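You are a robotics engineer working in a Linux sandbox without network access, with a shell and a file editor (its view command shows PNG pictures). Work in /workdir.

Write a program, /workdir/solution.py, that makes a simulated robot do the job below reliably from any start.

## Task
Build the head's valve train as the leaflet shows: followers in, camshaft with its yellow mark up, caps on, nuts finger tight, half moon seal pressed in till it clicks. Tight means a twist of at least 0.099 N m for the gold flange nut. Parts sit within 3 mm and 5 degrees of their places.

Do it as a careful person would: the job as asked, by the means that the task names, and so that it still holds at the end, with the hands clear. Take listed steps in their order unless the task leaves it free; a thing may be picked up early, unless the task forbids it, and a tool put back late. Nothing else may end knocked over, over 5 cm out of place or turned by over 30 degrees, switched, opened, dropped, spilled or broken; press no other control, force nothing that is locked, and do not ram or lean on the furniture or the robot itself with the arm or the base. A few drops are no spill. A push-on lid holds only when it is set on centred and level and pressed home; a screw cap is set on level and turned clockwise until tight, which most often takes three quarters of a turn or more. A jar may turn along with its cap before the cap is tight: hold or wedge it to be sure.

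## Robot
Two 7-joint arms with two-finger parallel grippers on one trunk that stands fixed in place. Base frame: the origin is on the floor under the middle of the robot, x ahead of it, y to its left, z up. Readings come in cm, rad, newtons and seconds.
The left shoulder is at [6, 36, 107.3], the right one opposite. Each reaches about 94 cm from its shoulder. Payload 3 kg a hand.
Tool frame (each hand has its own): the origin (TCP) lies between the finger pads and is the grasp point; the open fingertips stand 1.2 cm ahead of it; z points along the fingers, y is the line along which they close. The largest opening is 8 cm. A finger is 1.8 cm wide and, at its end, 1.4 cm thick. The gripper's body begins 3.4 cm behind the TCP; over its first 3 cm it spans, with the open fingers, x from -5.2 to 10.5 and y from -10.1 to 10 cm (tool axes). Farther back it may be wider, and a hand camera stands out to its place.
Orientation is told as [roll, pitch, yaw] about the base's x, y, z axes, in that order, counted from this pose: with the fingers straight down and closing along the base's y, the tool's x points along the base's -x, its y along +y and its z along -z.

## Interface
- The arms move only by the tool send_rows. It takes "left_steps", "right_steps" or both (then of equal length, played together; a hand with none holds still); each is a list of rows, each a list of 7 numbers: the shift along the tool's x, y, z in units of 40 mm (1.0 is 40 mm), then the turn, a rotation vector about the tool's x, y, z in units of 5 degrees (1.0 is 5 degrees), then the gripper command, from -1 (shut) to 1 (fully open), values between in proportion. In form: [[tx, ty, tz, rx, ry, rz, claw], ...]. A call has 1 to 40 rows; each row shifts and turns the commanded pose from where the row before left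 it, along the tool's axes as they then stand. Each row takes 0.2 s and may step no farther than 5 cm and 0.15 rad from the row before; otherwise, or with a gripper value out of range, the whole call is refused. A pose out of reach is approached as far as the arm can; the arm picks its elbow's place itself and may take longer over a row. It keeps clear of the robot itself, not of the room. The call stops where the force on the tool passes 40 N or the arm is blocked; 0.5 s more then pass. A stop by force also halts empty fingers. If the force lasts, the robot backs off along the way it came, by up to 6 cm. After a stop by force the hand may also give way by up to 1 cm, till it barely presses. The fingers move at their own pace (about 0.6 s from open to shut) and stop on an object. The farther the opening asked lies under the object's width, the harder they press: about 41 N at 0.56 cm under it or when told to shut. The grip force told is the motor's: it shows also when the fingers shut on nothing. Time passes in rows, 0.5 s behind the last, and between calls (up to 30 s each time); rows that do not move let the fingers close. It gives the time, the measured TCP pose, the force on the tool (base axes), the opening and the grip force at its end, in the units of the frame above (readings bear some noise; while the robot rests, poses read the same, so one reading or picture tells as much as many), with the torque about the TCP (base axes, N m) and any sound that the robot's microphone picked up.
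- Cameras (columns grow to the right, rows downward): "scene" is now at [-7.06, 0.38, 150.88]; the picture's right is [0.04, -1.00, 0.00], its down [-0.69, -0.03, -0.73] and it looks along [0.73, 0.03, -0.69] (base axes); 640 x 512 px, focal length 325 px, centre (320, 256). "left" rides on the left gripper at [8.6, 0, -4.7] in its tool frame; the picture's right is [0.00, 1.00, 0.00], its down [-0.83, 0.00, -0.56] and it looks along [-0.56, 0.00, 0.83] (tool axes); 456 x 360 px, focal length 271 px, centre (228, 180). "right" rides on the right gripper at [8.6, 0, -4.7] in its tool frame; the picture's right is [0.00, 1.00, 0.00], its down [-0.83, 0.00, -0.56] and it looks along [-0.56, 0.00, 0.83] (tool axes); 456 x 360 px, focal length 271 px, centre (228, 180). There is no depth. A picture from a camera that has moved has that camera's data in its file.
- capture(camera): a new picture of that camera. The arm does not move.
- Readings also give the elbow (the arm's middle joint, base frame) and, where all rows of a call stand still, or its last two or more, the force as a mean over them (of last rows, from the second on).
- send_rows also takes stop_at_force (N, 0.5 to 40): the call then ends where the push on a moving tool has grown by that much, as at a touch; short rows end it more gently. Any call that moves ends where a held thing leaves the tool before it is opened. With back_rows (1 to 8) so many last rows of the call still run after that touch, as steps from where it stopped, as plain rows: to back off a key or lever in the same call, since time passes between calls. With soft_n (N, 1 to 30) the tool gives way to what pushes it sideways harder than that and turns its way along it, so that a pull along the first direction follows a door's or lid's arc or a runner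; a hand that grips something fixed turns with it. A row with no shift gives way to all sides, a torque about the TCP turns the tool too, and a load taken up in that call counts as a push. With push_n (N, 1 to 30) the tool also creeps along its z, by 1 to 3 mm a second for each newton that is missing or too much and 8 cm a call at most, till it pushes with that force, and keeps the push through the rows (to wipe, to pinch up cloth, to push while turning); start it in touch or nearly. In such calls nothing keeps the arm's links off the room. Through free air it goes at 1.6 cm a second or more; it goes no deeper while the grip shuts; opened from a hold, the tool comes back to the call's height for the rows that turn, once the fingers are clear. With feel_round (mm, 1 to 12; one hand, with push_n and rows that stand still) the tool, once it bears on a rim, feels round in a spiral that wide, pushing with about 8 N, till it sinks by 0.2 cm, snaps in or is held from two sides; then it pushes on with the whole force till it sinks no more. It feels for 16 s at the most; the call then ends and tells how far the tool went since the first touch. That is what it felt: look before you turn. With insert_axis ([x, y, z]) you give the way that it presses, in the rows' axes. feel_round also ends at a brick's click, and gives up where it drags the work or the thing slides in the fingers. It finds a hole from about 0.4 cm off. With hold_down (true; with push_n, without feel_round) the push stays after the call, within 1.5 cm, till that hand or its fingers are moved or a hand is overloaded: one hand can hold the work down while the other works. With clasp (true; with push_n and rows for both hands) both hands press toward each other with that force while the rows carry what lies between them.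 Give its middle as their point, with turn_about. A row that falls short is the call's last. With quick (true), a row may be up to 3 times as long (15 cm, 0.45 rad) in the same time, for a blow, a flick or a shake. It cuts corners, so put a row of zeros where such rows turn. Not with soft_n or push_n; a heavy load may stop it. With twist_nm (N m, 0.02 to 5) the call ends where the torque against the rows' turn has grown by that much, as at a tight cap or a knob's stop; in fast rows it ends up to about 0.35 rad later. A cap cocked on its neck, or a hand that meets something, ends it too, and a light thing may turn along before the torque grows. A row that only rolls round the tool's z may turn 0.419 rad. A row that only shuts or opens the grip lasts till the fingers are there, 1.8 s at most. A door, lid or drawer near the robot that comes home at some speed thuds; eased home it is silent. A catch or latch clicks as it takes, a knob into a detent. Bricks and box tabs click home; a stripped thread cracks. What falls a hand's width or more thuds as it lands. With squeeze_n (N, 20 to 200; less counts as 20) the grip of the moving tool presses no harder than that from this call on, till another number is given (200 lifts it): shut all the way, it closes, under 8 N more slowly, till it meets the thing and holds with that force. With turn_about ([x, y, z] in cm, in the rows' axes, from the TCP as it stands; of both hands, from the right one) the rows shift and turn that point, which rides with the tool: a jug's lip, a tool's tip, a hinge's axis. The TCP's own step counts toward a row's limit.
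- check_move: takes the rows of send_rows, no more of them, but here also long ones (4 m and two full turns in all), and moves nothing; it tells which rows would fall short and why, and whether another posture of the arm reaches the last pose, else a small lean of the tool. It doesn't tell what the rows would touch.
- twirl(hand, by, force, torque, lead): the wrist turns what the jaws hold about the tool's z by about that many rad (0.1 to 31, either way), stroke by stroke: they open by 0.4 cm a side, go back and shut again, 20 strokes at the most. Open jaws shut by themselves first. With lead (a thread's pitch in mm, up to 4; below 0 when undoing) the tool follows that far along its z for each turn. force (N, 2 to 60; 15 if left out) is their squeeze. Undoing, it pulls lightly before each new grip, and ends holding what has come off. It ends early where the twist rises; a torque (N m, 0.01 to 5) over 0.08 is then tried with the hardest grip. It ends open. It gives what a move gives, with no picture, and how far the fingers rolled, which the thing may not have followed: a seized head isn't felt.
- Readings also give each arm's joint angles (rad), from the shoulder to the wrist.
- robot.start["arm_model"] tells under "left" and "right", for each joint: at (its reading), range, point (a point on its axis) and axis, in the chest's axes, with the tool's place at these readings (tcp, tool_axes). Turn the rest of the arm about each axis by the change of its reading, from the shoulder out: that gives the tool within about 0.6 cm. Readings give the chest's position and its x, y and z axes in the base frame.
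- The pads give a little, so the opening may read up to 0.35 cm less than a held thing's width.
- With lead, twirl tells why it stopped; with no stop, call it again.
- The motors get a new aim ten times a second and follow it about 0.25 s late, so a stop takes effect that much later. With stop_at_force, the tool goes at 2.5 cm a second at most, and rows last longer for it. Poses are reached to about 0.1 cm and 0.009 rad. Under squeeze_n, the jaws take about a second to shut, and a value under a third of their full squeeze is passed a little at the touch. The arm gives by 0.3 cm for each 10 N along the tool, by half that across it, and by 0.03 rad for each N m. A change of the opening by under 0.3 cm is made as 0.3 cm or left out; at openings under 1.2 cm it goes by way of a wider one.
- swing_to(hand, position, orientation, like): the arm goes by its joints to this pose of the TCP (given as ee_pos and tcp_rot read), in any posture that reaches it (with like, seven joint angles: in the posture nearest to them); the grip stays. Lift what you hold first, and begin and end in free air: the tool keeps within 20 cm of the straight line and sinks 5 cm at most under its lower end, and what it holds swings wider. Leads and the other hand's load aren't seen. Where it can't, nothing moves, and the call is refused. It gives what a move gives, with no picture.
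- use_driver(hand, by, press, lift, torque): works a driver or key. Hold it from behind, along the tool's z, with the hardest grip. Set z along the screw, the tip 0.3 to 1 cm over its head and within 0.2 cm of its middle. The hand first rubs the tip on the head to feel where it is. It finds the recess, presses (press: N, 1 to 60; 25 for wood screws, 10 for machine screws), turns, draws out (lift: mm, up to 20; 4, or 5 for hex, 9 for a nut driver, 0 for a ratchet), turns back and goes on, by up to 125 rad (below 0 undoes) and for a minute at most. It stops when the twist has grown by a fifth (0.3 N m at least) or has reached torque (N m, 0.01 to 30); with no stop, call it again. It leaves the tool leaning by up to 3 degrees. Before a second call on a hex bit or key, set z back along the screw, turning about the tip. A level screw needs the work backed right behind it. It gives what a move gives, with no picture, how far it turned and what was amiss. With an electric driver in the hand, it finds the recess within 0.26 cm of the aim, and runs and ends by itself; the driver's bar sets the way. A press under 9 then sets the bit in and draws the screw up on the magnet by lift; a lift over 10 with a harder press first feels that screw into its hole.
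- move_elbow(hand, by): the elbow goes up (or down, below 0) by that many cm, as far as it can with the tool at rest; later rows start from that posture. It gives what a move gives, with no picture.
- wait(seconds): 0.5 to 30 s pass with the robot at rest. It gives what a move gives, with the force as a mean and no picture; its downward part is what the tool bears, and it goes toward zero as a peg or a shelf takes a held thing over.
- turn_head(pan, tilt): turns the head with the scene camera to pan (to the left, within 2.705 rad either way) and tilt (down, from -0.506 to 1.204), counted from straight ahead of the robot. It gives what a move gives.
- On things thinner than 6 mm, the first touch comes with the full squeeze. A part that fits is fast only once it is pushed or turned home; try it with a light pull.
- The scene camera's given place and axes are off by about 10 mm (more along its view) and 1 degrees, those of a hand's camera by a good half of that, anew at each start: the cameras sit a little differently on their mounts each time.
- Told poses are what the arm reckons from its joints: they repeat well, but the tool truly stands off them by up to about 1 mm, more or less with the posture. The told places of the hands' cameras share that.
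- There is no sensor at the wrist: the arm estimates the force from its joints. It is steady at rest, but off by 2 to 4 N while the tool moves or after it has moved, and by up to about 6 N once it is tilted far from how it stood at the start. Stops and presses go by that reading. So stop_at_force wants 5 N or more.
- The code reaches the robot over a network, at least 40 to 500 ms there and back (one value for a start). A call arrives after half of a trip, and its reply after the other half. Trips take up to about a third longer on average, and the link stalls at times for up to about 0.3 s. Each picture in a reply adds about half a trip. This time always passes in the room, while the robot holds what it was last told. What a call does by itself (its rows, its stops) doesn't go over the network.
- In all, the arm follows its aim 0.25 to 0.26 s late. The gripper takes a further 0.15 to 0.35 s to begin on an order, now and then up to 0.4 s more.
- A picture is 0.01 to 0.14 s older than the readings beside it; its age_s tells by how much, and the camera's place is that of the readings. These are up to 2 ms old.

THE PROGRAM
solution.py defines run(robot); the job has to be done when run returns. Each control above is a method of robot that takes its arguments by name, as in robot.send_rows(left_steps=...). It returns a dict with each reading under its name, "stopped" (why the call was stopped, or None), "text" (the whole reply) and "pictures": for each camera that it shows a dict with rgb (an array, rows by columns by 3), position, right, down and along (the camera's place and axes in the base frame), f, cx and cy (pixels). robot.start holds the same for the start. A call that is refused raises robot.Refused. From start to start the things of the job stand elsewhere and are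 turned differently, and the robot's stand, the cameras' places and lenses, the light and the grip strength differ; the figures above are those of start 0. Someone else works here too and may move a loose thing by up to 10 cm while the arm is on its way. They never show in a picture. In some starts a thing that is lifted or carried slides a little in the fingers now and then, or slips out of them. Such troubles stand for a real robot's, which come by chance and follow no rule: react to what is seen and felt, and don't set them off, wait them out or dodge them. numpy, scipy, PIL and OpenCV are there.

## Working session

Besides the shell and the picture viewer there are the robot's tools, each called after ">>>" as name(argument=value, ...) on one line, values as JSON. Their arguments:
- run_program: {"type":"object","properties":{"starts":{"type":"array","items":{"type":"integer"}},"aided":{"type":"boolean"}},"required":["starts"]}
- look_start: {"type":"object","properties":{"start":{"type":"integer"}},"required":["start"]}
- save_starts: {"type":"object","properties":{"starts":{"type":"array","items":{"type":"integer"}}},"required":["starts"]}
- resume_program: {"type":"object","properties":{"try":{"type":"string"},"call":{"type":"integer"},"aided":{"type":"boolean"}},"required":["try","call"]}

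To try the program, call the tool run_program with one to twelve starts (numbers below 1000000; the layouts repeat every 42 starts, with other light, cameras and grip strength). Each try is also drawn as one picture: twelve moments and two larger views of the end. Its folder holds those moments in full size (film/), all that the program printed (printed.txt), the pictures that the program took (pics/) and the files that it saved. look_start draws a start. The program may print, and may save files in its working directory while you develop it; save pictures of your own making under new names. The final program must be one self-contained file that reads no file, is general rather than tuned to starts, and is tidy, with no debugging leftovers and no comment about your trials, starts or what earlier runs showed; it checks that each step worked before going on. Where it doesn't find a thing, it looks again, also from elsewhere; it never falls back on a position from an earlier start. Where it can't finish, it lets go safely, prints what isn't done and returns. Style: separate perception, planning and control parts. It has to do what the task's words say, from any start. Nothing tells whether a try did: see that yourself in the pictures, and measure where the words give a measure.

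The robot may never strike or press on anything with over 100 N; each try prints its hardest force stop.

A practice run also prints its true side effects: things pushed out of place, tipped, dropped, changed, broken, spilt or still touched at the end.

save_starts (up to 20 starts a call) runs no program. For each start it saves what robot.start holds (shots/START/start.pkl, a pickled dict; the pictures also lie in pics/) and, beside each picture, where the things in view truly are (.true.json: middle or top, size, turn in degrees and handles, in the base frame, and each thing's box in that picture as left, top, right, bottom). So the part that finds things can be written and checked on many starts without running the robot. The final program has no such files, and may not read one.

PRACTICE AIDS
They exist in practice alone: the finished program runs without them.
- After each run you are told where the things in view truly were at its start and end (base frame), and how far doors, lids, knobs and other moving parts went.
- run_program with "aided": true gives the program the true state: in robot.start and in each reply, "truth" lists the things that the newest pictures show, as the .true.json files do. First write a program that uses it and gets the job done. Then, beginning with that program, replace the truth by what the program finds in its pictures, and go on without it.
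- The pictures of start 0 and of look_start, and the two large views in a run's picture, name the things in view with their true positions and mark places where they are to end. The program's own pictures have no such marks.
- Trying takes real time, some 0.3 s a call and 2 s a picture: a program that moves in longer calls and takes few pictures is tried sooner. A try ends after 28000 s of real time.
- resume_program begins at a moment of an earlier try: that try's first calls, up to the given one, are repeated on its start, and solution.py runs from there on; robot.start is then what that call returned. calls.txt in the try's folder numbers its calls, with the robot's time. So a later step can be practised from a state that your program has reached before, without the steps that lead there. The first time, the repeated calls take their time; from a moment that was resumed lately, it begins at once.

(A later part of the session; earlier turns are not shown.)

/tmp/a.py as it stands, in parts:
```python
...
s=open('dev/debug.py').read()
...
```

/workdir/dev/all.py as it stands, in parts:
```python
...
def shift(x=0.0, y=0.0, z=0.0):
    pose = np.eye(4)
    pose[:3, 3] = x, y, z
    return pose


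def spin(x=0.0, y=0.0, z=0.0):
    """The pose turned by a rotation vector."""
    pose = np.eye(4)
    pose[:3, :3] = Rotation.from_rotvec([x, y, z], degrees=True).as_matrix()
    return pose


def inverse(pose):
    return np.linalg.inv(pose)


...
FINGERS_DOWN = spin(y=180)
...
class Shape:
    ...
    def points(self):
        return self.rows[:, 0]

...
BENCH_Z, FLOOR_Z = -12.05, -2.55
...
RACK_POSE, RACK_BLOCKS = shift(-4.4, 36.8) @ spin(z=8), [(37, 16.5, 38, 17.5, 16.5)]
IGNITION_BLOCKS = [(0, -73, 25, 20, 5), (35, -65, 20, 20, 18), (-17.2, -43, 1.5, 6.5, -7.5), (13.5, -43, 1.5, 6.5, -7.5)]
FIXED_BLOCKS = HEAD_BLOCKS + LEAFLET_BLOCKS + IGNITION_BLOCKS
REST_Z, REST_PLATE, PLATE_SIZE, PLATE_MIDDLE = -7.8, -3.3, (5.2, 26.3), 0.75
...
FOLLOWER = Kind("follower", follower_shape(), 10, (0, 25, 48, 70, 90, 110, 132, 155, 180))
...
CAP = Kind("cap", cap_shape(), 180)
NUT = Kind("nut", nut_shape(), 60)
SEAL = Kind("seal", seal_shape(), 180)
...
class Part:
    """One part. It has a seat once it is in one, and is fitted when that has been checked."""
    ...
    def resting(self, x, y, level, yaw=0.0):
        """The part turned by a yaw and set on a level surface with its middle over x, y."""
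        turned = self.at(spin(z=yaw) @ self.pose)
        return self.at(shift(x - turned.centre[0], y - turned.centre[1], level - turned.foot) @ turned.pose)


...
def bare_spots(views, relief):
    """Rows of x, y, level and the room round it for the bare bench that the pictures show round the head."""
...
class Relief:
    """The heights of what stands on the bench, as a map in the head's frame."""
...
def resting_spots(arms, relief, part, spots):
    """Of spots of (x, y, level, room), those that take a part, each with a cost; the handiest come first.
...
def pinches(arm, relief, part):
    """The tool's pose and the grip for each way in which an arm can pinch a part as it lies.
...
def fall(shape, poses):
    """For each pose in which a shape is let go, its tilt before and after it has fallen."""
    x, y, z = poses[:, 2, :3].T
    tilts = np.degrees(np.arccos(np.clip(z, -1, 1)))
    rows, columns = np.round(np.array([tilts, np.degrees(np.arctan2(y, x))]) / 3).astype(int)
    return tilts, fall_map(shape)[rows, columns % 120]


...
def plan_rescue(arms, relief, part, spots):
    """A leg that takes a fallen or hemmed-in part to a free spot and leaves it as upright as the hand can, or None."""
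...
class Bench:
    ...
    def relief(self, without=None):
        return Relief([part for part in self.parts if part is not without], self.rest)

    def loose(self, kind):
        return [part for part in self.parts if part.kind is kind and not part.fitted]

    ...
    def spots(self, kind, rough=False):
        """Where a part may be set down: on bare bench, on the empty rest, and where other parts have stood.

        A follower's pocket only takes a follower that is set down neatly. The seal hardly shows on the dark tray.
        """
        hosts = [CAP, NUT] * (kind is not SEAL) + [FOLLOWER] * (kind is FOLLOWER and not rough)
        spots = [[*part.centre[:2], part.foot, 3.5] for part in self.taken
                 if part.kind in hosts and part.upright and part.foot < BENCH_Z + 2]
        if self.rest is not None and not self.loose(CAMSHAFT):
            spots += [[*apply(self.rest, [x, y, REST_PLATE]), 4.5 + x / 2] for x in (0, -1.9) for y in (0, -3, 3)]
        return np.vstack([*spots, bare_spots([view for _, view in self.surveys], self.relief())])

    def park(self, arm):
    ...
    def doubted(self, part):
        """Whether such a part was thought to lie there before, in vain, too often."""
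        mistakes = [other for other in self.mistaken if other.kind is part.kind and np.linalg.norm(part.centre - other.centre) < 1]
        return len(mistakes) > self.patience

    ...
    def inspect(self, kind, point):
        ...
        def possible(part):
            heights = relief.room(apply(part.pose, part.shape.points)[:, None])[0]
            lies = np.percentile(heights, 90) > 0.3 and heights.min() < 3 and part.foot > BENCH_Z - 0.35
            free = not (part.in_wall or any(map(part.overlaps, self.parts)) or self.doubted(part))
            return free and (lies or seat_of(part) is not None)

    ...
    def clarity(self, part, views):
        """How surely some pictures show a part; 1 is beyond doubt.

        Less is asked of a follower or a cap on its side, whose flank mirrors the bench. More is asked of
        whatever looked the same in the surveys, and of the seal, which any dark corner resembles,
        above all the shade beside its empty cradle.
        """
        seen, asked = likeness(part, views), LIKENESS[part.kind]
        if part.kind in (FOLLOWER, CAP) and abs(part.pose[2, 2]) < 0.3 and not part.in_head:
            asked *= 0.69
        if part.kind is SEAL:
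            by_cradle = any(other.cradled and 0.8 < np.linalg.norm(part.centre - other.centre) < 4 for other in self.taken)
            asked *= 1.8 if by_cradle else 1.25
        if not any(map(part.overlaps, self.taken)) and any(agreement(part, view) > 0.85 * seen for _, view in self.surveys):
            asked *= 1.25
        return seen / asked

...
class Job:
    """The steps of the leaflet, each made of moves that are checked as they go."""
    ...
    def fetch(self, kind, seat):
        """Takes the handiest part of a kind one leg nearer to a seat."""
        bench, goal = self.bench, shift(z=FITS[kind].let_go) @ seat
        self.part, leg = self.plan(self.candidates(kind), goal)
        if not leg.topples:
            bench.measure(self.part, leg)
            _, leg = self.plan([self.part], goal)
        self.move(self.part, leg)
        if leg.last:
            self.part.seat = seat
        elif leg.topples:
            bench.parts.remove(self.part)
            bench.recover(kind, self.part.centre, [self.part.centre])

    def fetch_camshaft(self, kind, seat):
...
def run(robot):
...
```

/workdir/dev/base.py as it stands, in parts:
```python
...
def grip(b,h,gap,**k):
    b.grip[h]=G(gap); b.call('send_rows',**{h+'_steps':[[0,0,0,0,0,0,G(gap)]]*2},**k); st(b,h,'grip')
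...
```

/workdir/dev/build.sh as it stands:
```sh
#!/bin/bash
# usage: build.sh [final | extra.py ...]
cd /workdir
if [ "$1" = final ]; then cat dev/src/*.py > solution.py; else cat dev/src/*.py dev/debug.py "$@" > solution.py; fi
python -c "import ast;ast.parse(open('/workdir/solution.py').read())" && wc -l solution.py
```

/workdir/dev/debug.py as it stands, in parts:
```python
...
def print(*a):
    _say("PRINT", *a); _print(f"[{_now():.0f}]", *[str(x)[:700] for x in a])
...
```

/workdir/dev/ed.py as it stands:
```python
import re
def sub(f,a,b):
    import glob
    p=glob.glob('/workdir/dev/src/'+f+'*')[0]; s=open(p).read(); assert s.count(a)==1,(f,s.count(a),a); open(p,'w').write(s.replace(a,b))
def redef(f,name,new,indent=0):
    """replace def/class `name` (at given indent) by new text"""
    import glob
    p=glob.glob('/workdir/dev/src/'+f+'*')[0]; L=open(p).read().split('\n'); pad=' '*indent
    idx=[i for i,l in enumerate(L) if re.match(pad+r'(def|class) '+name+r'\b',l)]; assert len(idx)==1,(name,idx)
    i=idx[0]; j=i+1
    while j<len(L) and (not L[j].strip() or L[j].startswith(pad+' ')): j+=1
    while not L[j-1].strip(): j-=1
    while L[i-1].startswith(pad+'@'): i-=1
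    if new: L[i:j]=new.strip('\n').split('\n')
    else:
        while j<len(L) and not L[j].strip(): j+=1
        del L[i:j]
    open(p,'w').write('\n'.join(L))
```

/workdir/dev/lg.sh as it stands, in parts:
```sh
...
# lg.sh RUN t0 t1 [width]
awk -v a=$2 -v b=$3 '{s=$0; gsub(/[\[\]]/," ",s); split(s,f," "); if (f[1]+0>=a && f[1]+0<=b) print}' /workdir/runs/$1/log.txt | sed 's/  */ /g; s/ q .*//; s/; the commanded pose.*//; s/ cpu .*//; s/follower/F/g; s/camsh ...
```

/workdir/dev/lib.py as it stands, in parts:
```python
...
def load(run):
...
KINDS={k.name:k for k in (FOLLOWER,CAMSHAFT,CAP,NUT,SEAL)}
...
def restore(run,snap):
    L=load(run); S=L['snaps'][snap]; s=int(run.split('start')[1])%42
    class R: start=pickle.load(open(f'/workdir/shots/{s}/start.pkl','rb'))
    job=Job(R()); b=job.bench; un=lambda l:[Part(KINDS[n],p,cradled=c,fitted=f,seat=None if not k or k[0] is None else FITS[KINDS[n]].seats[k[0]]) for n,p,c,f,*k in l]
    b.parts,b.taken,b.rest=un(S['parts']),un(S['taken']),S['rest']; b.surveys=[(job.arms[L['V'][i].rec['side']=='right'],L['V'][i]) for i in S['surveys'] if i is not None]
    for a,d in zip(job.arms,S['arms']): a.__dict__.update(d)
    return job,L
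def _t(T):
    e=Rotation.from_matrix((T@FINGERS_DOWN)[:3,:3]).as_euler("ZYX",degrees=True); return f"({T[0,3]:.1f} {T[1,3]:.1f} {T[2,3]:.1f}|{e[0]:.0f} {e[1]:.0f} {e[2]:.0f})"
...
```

```bash
cd /workdir; sed -n '/^def bare_spots/,/^def [a-z_]*(/p' dev/src/d_finding.py | head -32; for s in 10 3 8; do echo == $s; grep "< inspect\| LEG " runs/052_start$s/log.txt | sed 's/  */ /g; s/cpu.*//; s/Leg.*leave/leave/; s/last.*//; s/\(\.[0-9]\)[0-9]\([ |)]\)/\1\2/g' | cut -c1-120 | head -14; done
cat > /tmp/t2.py <<'E'
exec(open('/workdir/dev/lib.py').read())
def rebuild(run,t):
    L=load(run); s=int(run.split('start')[1])%42
    class R: start=pickle.load(open(f'/workdir/shots/{s}/start.pkl','rb'))
    job=Job(R()); b=job.bench; i=max(i for i,v in enumerate(L['views']) if v['time']<=t); v=L['views'][i]
    b.parts=[Part(KINDS[n],p,fitted=f) for n,p,f in v['parts']]; b.rest=v['rest']
    b.surveys=[(job.arms[w['side']=='right'],L['V'][k]) for k,w in enumerate(L['views'][:i]) if w['ctx'][-1:]==['survey']]
    for a,o in zip(job.arms,L['origins']): a.origin=o
    return job,L
def show(job,p):
    b=job.bench; rel=b.relief()
    for arm in job.arms:
        seen={}
        for t,g in pinches(arm,rel,p):
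            e=Rotation.from_matrix((t@FINGERS_DOWN)[:3,:3]).as_euler("ZYX",degrees=True)
            seen.setdefault((g.width,round(e[0]/30)*30),{}).setdefault(round(e[1]),[]).append(g.cost)
        for k in sorted(seen):
            if k[0]>3: print(arm.side,k,{q:round(float(min(c)),1) for q,c in sorted(seen[k].items())[::3]})
    sp=b.spots(p.kind,rough=True); print([(s.round(0).tolist(),round(float(c),1)) for s,c in resting_spots(job.arms,rel,p,sp)[:10]])
    leg=plan_rescue(job.arms,rel,p,sp); print(leg.arm.side,_t(leg.take),_t(leg.leave),leg.grip.width,leg.cost)
if __name__=='__main__':
    job,L=rebuild('052_start9',211.4); show(job,Part(CAP,shift(-18.3,26.8,-11.1)@spin(z=-91.8)@spin(x=90)))
    job,L=rebuild('052_start7',777.1); show(job,Part(SEAL,shift(-18.5,16.5,-11.4)@spin(z=22.2)@spin(x=90)))
E
python - < /tmp/t2.py
```

```text
def bare_spots(views, relief):
    """Rows of x, y, level and the room round it for the bare bench that the pictures show round the head."""
    scale = 4
    plans = [view.plan(np.array([0, 0, BENCH_Z]), 40, scale) for view in views]
    points = plans[0][1]
    by_head = (np.abs(points[..., 0]) < 20) & (np.abs(points[..., 1] - 7) < 22)
    bare = np.zeros(points.shape[:2], bool)
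    for view, (colours, _, shown) in zip(views, plans):
        tones = np.log(cv2.GaussianBlur(colours, (0, 0), 1) + 8)
        slope = np.hypot(cv2.Sobel(tones, -1, 1, 0), cv2.Sobel(tones, -1, 0, 1)).max(2) / 8 * scale
        smooth = shown & (slope < 0.3) & (points[..., 0] < 12) & ~wooden(colours)
        smooth[smooth] = ~relief.hides(points[smooth], view.eye)
        if np.sum(smooth & by_head) > 30 * scale ** 2:
            change = tones - np.median(tones[smooth & by_head], 0)
            bare |= smooth & (np.ptp(change, axis=2) < 0.1) & (np.abs(change.mean(2) + 0.1) < 0.6)
    room = cv2.distanceTransform(bare.astype(np.uint8), cv2.DIST_L2, 5) / scale
    return np.c_[points[room > 1.5], room[room > 1.5]]
== 10
[ 165.2] LEG nut(-12.3 -27.2 -11.2 | 0.8 0.0 0.0) leave(-13.2 -17.1 -10.5 | 90.0 -27.0 -0.0) 
[ 243.8] < inspect [0.956, nut(-13.2 -16.0 -11.5 | -0.9 0.0 90.0)] 
[ 287.6] < inspect [1.117, nut(-12.3 -31.7 -10.7 | 9.7 0.0 180.0)] 
[ 287.6] LEG nut(-12.3 -31.7 -10.7 | 9.7 0.0 180.0) leave(-10.9 -27.2 -9.6 | 180.0 -24.0 0.0) 
[ 385.7] < inspect [0.939, nut(-11.9 -27.3 -10.7 | 91.9 -0.0 90.0)] 
[ 451.0] < inspect [0.963, nut(-13.2 -17.0 -11.4 | 178.9 0.0 90.0)] 
[ 494.1] < inspect [0, None] 
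[ 534.6] < inspect [0.000, nut(-16.7 -30.7 -11.8 | 53.6 0.0 0.0)] 
[ 587.6] < inspect [1.103, nut(-12.4 -22.6 -10.6 | 25.8 0.0 180.0)] 
[ 587.6] LEG nut(-12.4 -22.6 -10.6 | 25.8 0.0 180.0) leave(-12.2 -18.7 -10.5 | -90.0 45.0 0.0) 
[ 685.4] < inspect [0.884, nut(-13.1 -15.8 -11.1 | 0.4 0.0 90.0)] 
[ 742.9] < inspect [0.929, nut(-11.9 -27.3 -10.6 | 90.8 -0.0 90.0)] 
[ 773.3] < inspect [0.926, nut(-10.7 -27.3 -10.7 | -90.7 0.0 90.0)] 
[ 829.9] < inspect [1.013, nut(-12.4 -19.0 -11.3 | 177.7 0.0 90.0)] 
== 3
[ 143.8] LEG nut(-13.2 -28.9 -11.2 | 61.4 0.0 0.0) leave(-12.8 -34.2 -10.5 | 180.0 -27.0 0.0) 
[ 212.5] < inspect [1.777, nut(-12.9 -29.0 -11.3 | 43.6 0.0 0.0)] 
[ 212.5] LEG nut(-12.9 -29.0 -11.3 | 43.6 0.0 0.0) leave(-12.6 -29.9 -9.6 | 120.0 -24.0 0.0) 
[ 297.4] < inspect [0.946, nut(-13.0 -28.6 -10.6 | 31.6 0.0 90.0)] 
[ 356.9] < inspect [0, None] 
[ 410.1] < inspect [0, None] 
[ 449.2] < inspect [0, None] 
[ 502.1] < inspect [0, None] 
[ 535.7] < inspect [0, None] 
[ 587.3] < inspect [0, None] 
[ 626.3] < inspect [0, None] 
[ 626.3] LEG nut(-13.0 -28.6 -10.6 | 31.6 0.0 90.0) leave(-13.2 -29.3 -9.7 | -90.0 48.0 0.0) 
[ 714.8] < inspect [2.130, nut(-13.2 -29.2 -10.2 | 5.1 0.0 180.0)] 
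[ 714.8] LEG nut(-13.2 -29.2 -10.2 | 5.1 0.0 180.0) leave(-13.6 -28.1 -9.6 | -60.0 -15.0 0.0) 
== 8
[ 144.3] LEG follower(-11.9 19.8 -10.9 | 14.0 0.0 0.0) leave(-19.5 19.3 -9.5 | 150.0 45.0 0.0) 
[ 211.7] < inspect [0.779, follower(-18.2 18.3 -10.7 | -120.2 0.0 90.0)] 
[ 284.3] < inspect [0.885, follower(-18.2 18.3 -10.5 | -118.4 0.0 90.0)] 
[ 341.2] < inspect [0.724, follower(-11.4 14.5 -10.5 | -173.6 0.0 90.0)] 
[ 435.3] < inspect [0.460, follower(-11.5 14.9 -8.5 | -176.9 0.0 110.0)] 
[ 492.4] LEG follower(-18.2 18.3 -10.5 | -118.4 0.0 90.0) leave(-19.0 25.6 -9.8 | -90.0 48.0 0.0) 
[ 551.4] < inspect [1.099, follower(-18.6 24.0 -9.6 | 4.2 0.0 180.0)] 
[ 551.4] LEG follower(-18.6 24.0 -9.6 | 4.2 0.0 180.0) leave(-19.3 29.1 -9.6 | 60.0 -24.0 0.0) 
[ 660.5] < inspect [1.047, follower(-20.1 27.6 -10.4 | 149.8 13.1 90.5)] 
[ 660.5] LEG follower(-20.1 27.6 -10.4 | 149.8 13.1 90.5) leave(-19.0 23.8 -10.1 | -90.0 45.0 0.0) 
[ 752.3] < inspect [1.329, follower(-19.2 23.0 -12.1 | 5.5 0.0 0.0)] 
left (6.7, -180) {-18: 4.6, -9: 2.4, 0: 3.1, 9: 5.9, 18: 9.9, 27: 14.5}
left (6.7, -150) {-24: 9.4, -15: 4.3, -6: 3.8, 3: 5.2, 12: 8.4, 21: 11.9, 30: 15.6, 39: 20.4}
left (6.7, -30) {-27: 17.0, -18: 12.0, -9: 7.1, 0: 4.4, 9: 3.7, 18: 3.9, 27: 6.0}
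left (6.7, 0) {-27: 14.6, -18: 9.7, -9: 4.7, 0: 2.2, 9: 1.6, 18: 2.0, 27: 3.9}
left (6.7, 30) {-27: 15.2, -18: 12.2, -9: 7.0, 0: 4.7, 9: 3.8, 18: 3.9}
left (6.7, 150) {-21: 6.6, -12: 4.1, -3: 4.2, 6: 6.0, 15: 10.3, 24: 14.9}
left (6.7, 180) {-21: 5.1, -12: 1.8, -3: 1.8, 6: 3.4, 15: 7.6, 24: 12.3}
right (6.7, -180) {15: 4.7, 24: 3.1, 33: 4.4, 42: 6.7, 51: 12.1}
right (6.7, -150) {12: 6.5, 21: 4.8, 30: 6.3, 39: 9.4, 48: 14.1}
right (6.7, 0) {-27: 3.0, -18: 3.7}
right (6.7, 30) {-27: 6.4, -18: 5.3}
right (6.7, 180) {18: 4.7, 27: 2.3, 36: 2.9, 45: 4.6}
[([-19.0, 27.0, -12.0], 2.5), ([-19.0, 29.0, -12.0], 2.5), ([8.0, 21.0, -12.0], 2.0), ([8.0, 23.0, -12.0], 2.2), ([8.0, 25.0, -12.0], 2.3), ([8.0, 27.0, -12.0], 2.4), ([8.0, 29.0, -12.0], 2.5)]
right (-19.5 26.8 -10.3|178 42 0) (-19.7 27.0 -10.3|0 -27 0) 6.7 10.58971756278274
left (3.35, -120) {-15: 6.5, -6: 7.5}
left (3.35, -90) {-15: 4.5, -6: 3.6, 3: 5.2}
left (3.35, -30) {-27: 20.8, -18: 15.7}
left (3.35, 60) {3: 8.9, 12: 6.2, 21: 5.8, 30: 10.5}
left (3.35, 90) {-3: 5.6, 6: 3.9, 15: 4.3, 24: 5.4}
[([-20.0, -15.0, -12.0], 4.5), ([-20.0, 17.0, -12.0], 3.8), ([-21.0, -16.0, -12.0], 5.8), ([-20.0, 19.0, -12.0], 4.2), ([-13.0, -36.0, -12.0], 3.6), ([-20.0, 21.0, -12.0], 4.6), ([-20.0, 23.0, -12.0], 4.7), ([4.0, 20.0, -12.0], 1.0), ([9.0, -17.0, -12.0], 3.0), ([4.0, 22.0, -12.0], 1.0)]
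left (-18.6 16.8 -10.6|92 6 0) (-20.2 18.5 -10.3|60 21 0) 3.35 29.679536137029196
```

```bash
cd /workdir; grep -h "< plan .*last=False" runs/04[3-5]_*/log.txt runs/050*/log.txt | sed 's/.*< plan \[\([a-z]*\).*leave(\([^|]*\)|.*/\1 \2/' | awk '$3<-31' | sort | uniq -c | head; cat > /tmp/e3.py <<'E'
exec(open('/workdir/dev/ed.py').read())
sub('b_','''IGNITION_BLOCKS = [(0, -73, 25, 20, 5), (35, -65, 20, 20, 18), (-17.2, -43, 1.5, 6.5, -7.5), (13.5, -43, 1.5, 6.5, -7.5)]
''','''IGNITION_BLOCKS = [(0, -73, 25, 20, 5), (35, -65, 20, 20, 18), (-2, -43, 15, 6.5, BENCH_Z + 2.2),
                   (-17.2, -43, 1.5, 6.5, -7.5), (13.5, -43, 1.5, 6.5, -7.5)]
''')
sub('d_','''that the pictures show round the head."""
''','''that the pictures show round the head.

    The strips by the leaflet and by the ignition leads are left out.
    """
''')
sub('d_','''(points[..., 0] < 12) & ~wooden''','''(points[..., 0] < 12) & (points[..., 1] > -32) & ~wooden''')
sub('g_','''        return np.vstack([*spots, bare_spots([view for _, view in self.surveys], self.relief())])
''','''        standing = Relief([part for part in self.parts if part.upright], self.rest)
        return np.vstack([*spots, bare_spots([view for _, view in self.surveys], standing)])
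''')
sub('g_','''            free = not (part.in_wall or any(map(part.overlaps, self.parts)) or self.doubted(part))
''','''            known = any(np.linalg.norm((part.centre - other.centre)[:2]) < 1 for other in self.loose(kind))
            free = not (known or part.in_wall or any(map(part.overlaps, self.parts)) or self.doubted(part))
''')
sub('g_','''Less is asked of a follower or a cap on its side, whose''','''Less is asked of a metal part on its side, whose''')
sub('g_','''if part.kind in (FOLLOWER, CAP) and abs''','''if part.kind is not SEAL and abs''')
sub('g_','''        elif leg.topples:
            bench.parts.remove(self.part)
''','''        elif leg.topples:
            leg.arm.shunned.append(leg.take)
            bench.parts.remove(self.part)
''')
E
python /tmp/e3.py; cat > /tmp/t3.py <<'E'
exec(open('/tmp/t2.py').read().split("if __name__")[0])
# rescues in the real order of work: state at a nut, at the seal, at a cap, at a follower
for run,snap,kind,places in [('050_start137',14,NUT,[(-14.57,-21.7,-11.25),(-14.2,-16.9,-12.05),(-9,-31,-11.25)]),('050_start128',17,SEAL,[(-18.5,16.5,-12.05),(-12,-12,-12.05)]),('050_start131',8,CAP,[(-10,-18,-12.05),(-6,-24,-11.25)]),('050_start131',3,FOLLOWER,[(-19,22,-12.05)])]:
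    job,L=restore(run,snap); b=job.bench
    for x,y,z in places:
        for tilt,yaw in [(90,10),(90,100),(90,200),(180,20)]:
            p=Part(kind,spin(x=tilt)).resting(x,y,z,yaw)
            keep=list(b.parts); b.parts=[q for q in keep if q.fitted or np.linalg.norm((q.centre-p.centre)[:2])>2.5]+[p]
            leg=plan_rescue(job.arms,b.relief(p),p,b.spots(kind,rough=True)); b.parts=keep
            if leg is None: print(kind.name,x,y,tilt,yaw,None); continue
            print(kind.name,y,tilt,yaw,leg.arm.side,_t(leg.take),_t(leg.leave),'w',leg.grip.width,'cost %.1f'%leg.cost,np.round(fall(p.shape,(leg.leave@inverse(leg.grip.pose))[None])).ravel(),flush=True)
E
timeout 170 python - < /tmp/t3.py
```

```text
      1 seal 6.38 -31.24 -9.68 
nut -21.7 90 10 right (-14.5 -22.1 -9.6|100 -24 0) (-9.6 -22.6 -9.7|-60 51 0) w 1.5 cost 5.5 [15.  0.]
nut -21.7 90 100 right (-14.2 -21.6 -9.7|-170 -21 0) (-9.6 -22.6 -9.7|-60 51 0) w 1.5 cost 6.5 [18.  0.]
nut -21.7 90 200 right (-14.7 -21.4 -9.9|-80 -3 0) (-9.9 -22.3 -9.7|-60 51 0) w 1.5 cost 10.0 [37.  1.]
nut -21.7 180 20 right (-14.5 -21.9 -9.6|-70 48 0) (-9.8 -25.7 -9.7|-90 -15 0) w 1.5 cost 28.0 [117. 105.]
nut -16.9 90 10 right (-14.1 -17.4 -10.4|-80 42 -0) (-10.0 -22.6 -9.7|90 -27 -0) w 1.5 cost 6.7 [21.  0.]
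nut -16.9 90 100 right (-14.5 -17.0 -10.5|10 18 0) (-10.0 -22.8 -9.7|90 -27 -0) w 1.5 cost 10.1 [45.  8.]
nut -16.9 90 200 left (-14.3 -16.8 -10.4|140 39 0) (-17.8 -3.4 -9.6|30 -24 0) w 1.5 cost 16.5 [39.  2.]
nut -16.9 180 20 right (-14.2 -17.0 -10.5|80 -18 0) (-19.1 -2.3 -9.6|90 51 0) w 1.4 cost 30.2 [111.  99.]
nut -31 90 10 right (-8.9 -31.4 -9.6|100 -27 0) (-9.8 -27.2 -9.7|-90 48 0) w 1.5 cost 5.6 [15.  0.]
nut -31 90 100 right (-8.6 -30.9 -9.6|-170 -27 0) (-9.8 -27.2 -9.7|-90 48 0) w 1.5 cost 5.8 [15.  0.]
nut -31 90 200 right (-9.1 -30.7 -9.7|-70 -12 0) (-9.8 -27.0 -9.7|-90 48 0) w 1.5 cost 6.6 [30.  1.]
nut -31 180 20 right (-8.9 -31.1 -9.6|140 -24 0) (-19.1 -2.3 -9.6|90 45 0) w 1.4 cost 29.2 [111.  99.]
seal 16.5 90 10 right (-18.4 16.1 -10.1|120 18 0) (-17.1 5.5 -9.1|0 24 0) w 3.35 cost 25.9 [84. 90.]
seal 16.5 90 100 right (-18.5 16.5 -10.5|120 -15 0) (-17.7 20.9 -10.1|150 48 0) w 1.67 cost 18.4 [72. 23.]
seal 16.5 90 200 right (-18.7 17.0 -10.5|-60 -15 0) (-17.2 -0.1 -9.3|120 54 0) w 3.35 cost 9.9 [23.  8.]
seal 16.5 180 20 right (-18.6 16.6 -10.4|120 30 0) (-18.1 23.8 -10.2|0 -24 0) w 3.35 cost 27.8 [126.  92.]
seal -12 90 10 left (-12.1 -12.0 -10.2|10 -24 -0) (-17.4 4.4 -9.0|-120 54 0) w 1.67 cost 15.3 [90.  9.]
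seal -12 90 100 left (-11.6 -11.9 -10.5|10 -18 0) (-17.5 -1.0 -9.5|-150 6 0) w 3.35 cost 24.4 [114.  90.]
seal -12 90 200 left (-12.1 -12.0 -10.2|20 -24 -0) (-17.4 4.4 -9.0|-120 54 0) w 1.67 cost 15.2 [90.  9.]
seal -12 180 20 left (-12.1 -12.0 -10.4|20 -24 0) (-18.7 4.6 -9.1|-90 54 0) w 1.3 cost 18.3 [102.  14.]
cap -18 90 10 right (-10.0 -18.0 -10.4|90 -24 0) (-16.7 -1.2 -9.2|120 54 0) w 6.7 cost 10.8 [16.  1.]
cap -18 90 100 right (-9.6 -20.4 -10.6|80 -9 0) (-18.2 -0.2 -9.6|-60 -12 0) w 2.0 cost 26.5 [89. 90.]
cap -18 90 200 left (-12.3 -18.9 -10.4|-10 -27 0) (-17.7 -1.6 -5.5|-120 54 0) w 2.0 cost 17.2 [60.  7.]
cap -18 180 20 right (-10.0 -18.1 -10.0|90 -27 -0) (-15.4 1.1 -8.5|0 24 0) w 6.7 cost 34.4 [129.  97.]
cap -24 90 10 right (-6.0 -24.0 -9.7|120 -18 0) (-16.7 -1.2 -8.8|120 54 0) w 6.7 cost 12.1 [27.  1.]
cap -24 90 100 right (-6.5 -21.7 -9.7|100 -15 0) (-13.9 -1.8 -9.4|0 -3 0) w 2.0 cost 34.1 [90. 90.]
cap -24 90 200 right (-8.2 -24.9 -9.9|20 -0 0) (-17.3 -1.0 -9.7|60 -6 0) w 2.0 cost 24.1 [90. 90.]
cap -24 180 20 right (-5.9 -24.1 -9.2|120 -27 0) (-15.4 1.1 -8.9|0 24 0) w 6.7 cost 31.8 [129.  94.]
follower 22 90 10 left (-19.1 22.5 -10.4|-90 42 0) (3.4 22.1 -10.5|-60 -15 0) w 3.0 cost 11.4 [34.  2.]
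follower 22 90 100 left (-18.2 22.2 -9.5|20 36 -0) (2.3 29.2 -8.9|60 -24 0) w 3.0 cost 11.1 [31.  1.]
follower 22 90 200 left (-19.0 22.2 -10.4|79 45 0) (2.5 29.7 -9.9|90 -18 0) w 3.9 cost 13.2 [40.  8.]
follower 22 180 20 right (-19.2 22.1 -9.9|160 48 0) (-21.4 23.4 -9.7|-30 -18 0) w 3.0 cost 29.9 [114.  91.]
```

```bash
cd /workdir; rm -rf dev/src_053; cp -r dev/src dev/src_053; dev/build.sh final; python -c "import solution; print('imports')"; python -m pyflakes solution.py 2>&1 | head -5; grep -n -i "open(\|pickle\|truth\|start [0-9]\|trial\|earlier run\|debug\|TODO" solution.py; awk 'length>140' solution.py | wc -l; md5sum solution.py
```

```text
2294 solution.py
imports
python3.13: No module named pyflakes
449:    trials = np.random.default_rng(0).uniform(-1, 1, (2500, len(freedoms)))
451:        votes = np.zeros(len(trials))
458:            blur = np.sqrt(np.mean(gains ** 2) * len(freedoms)) / len(trials) ** (1 / len(freedoms))
460:            cells = np.clip(np.round(2 * (trials @ gains - offsets[0])).astype(int), 0, len(offsets) - 1)
462:        best = trials[np.argsort(votes)[-1 if width > 0.2 else -8:]].mean(0)
0
e0f49051a77c732dea60cf7e8d67e693  solution.py
```

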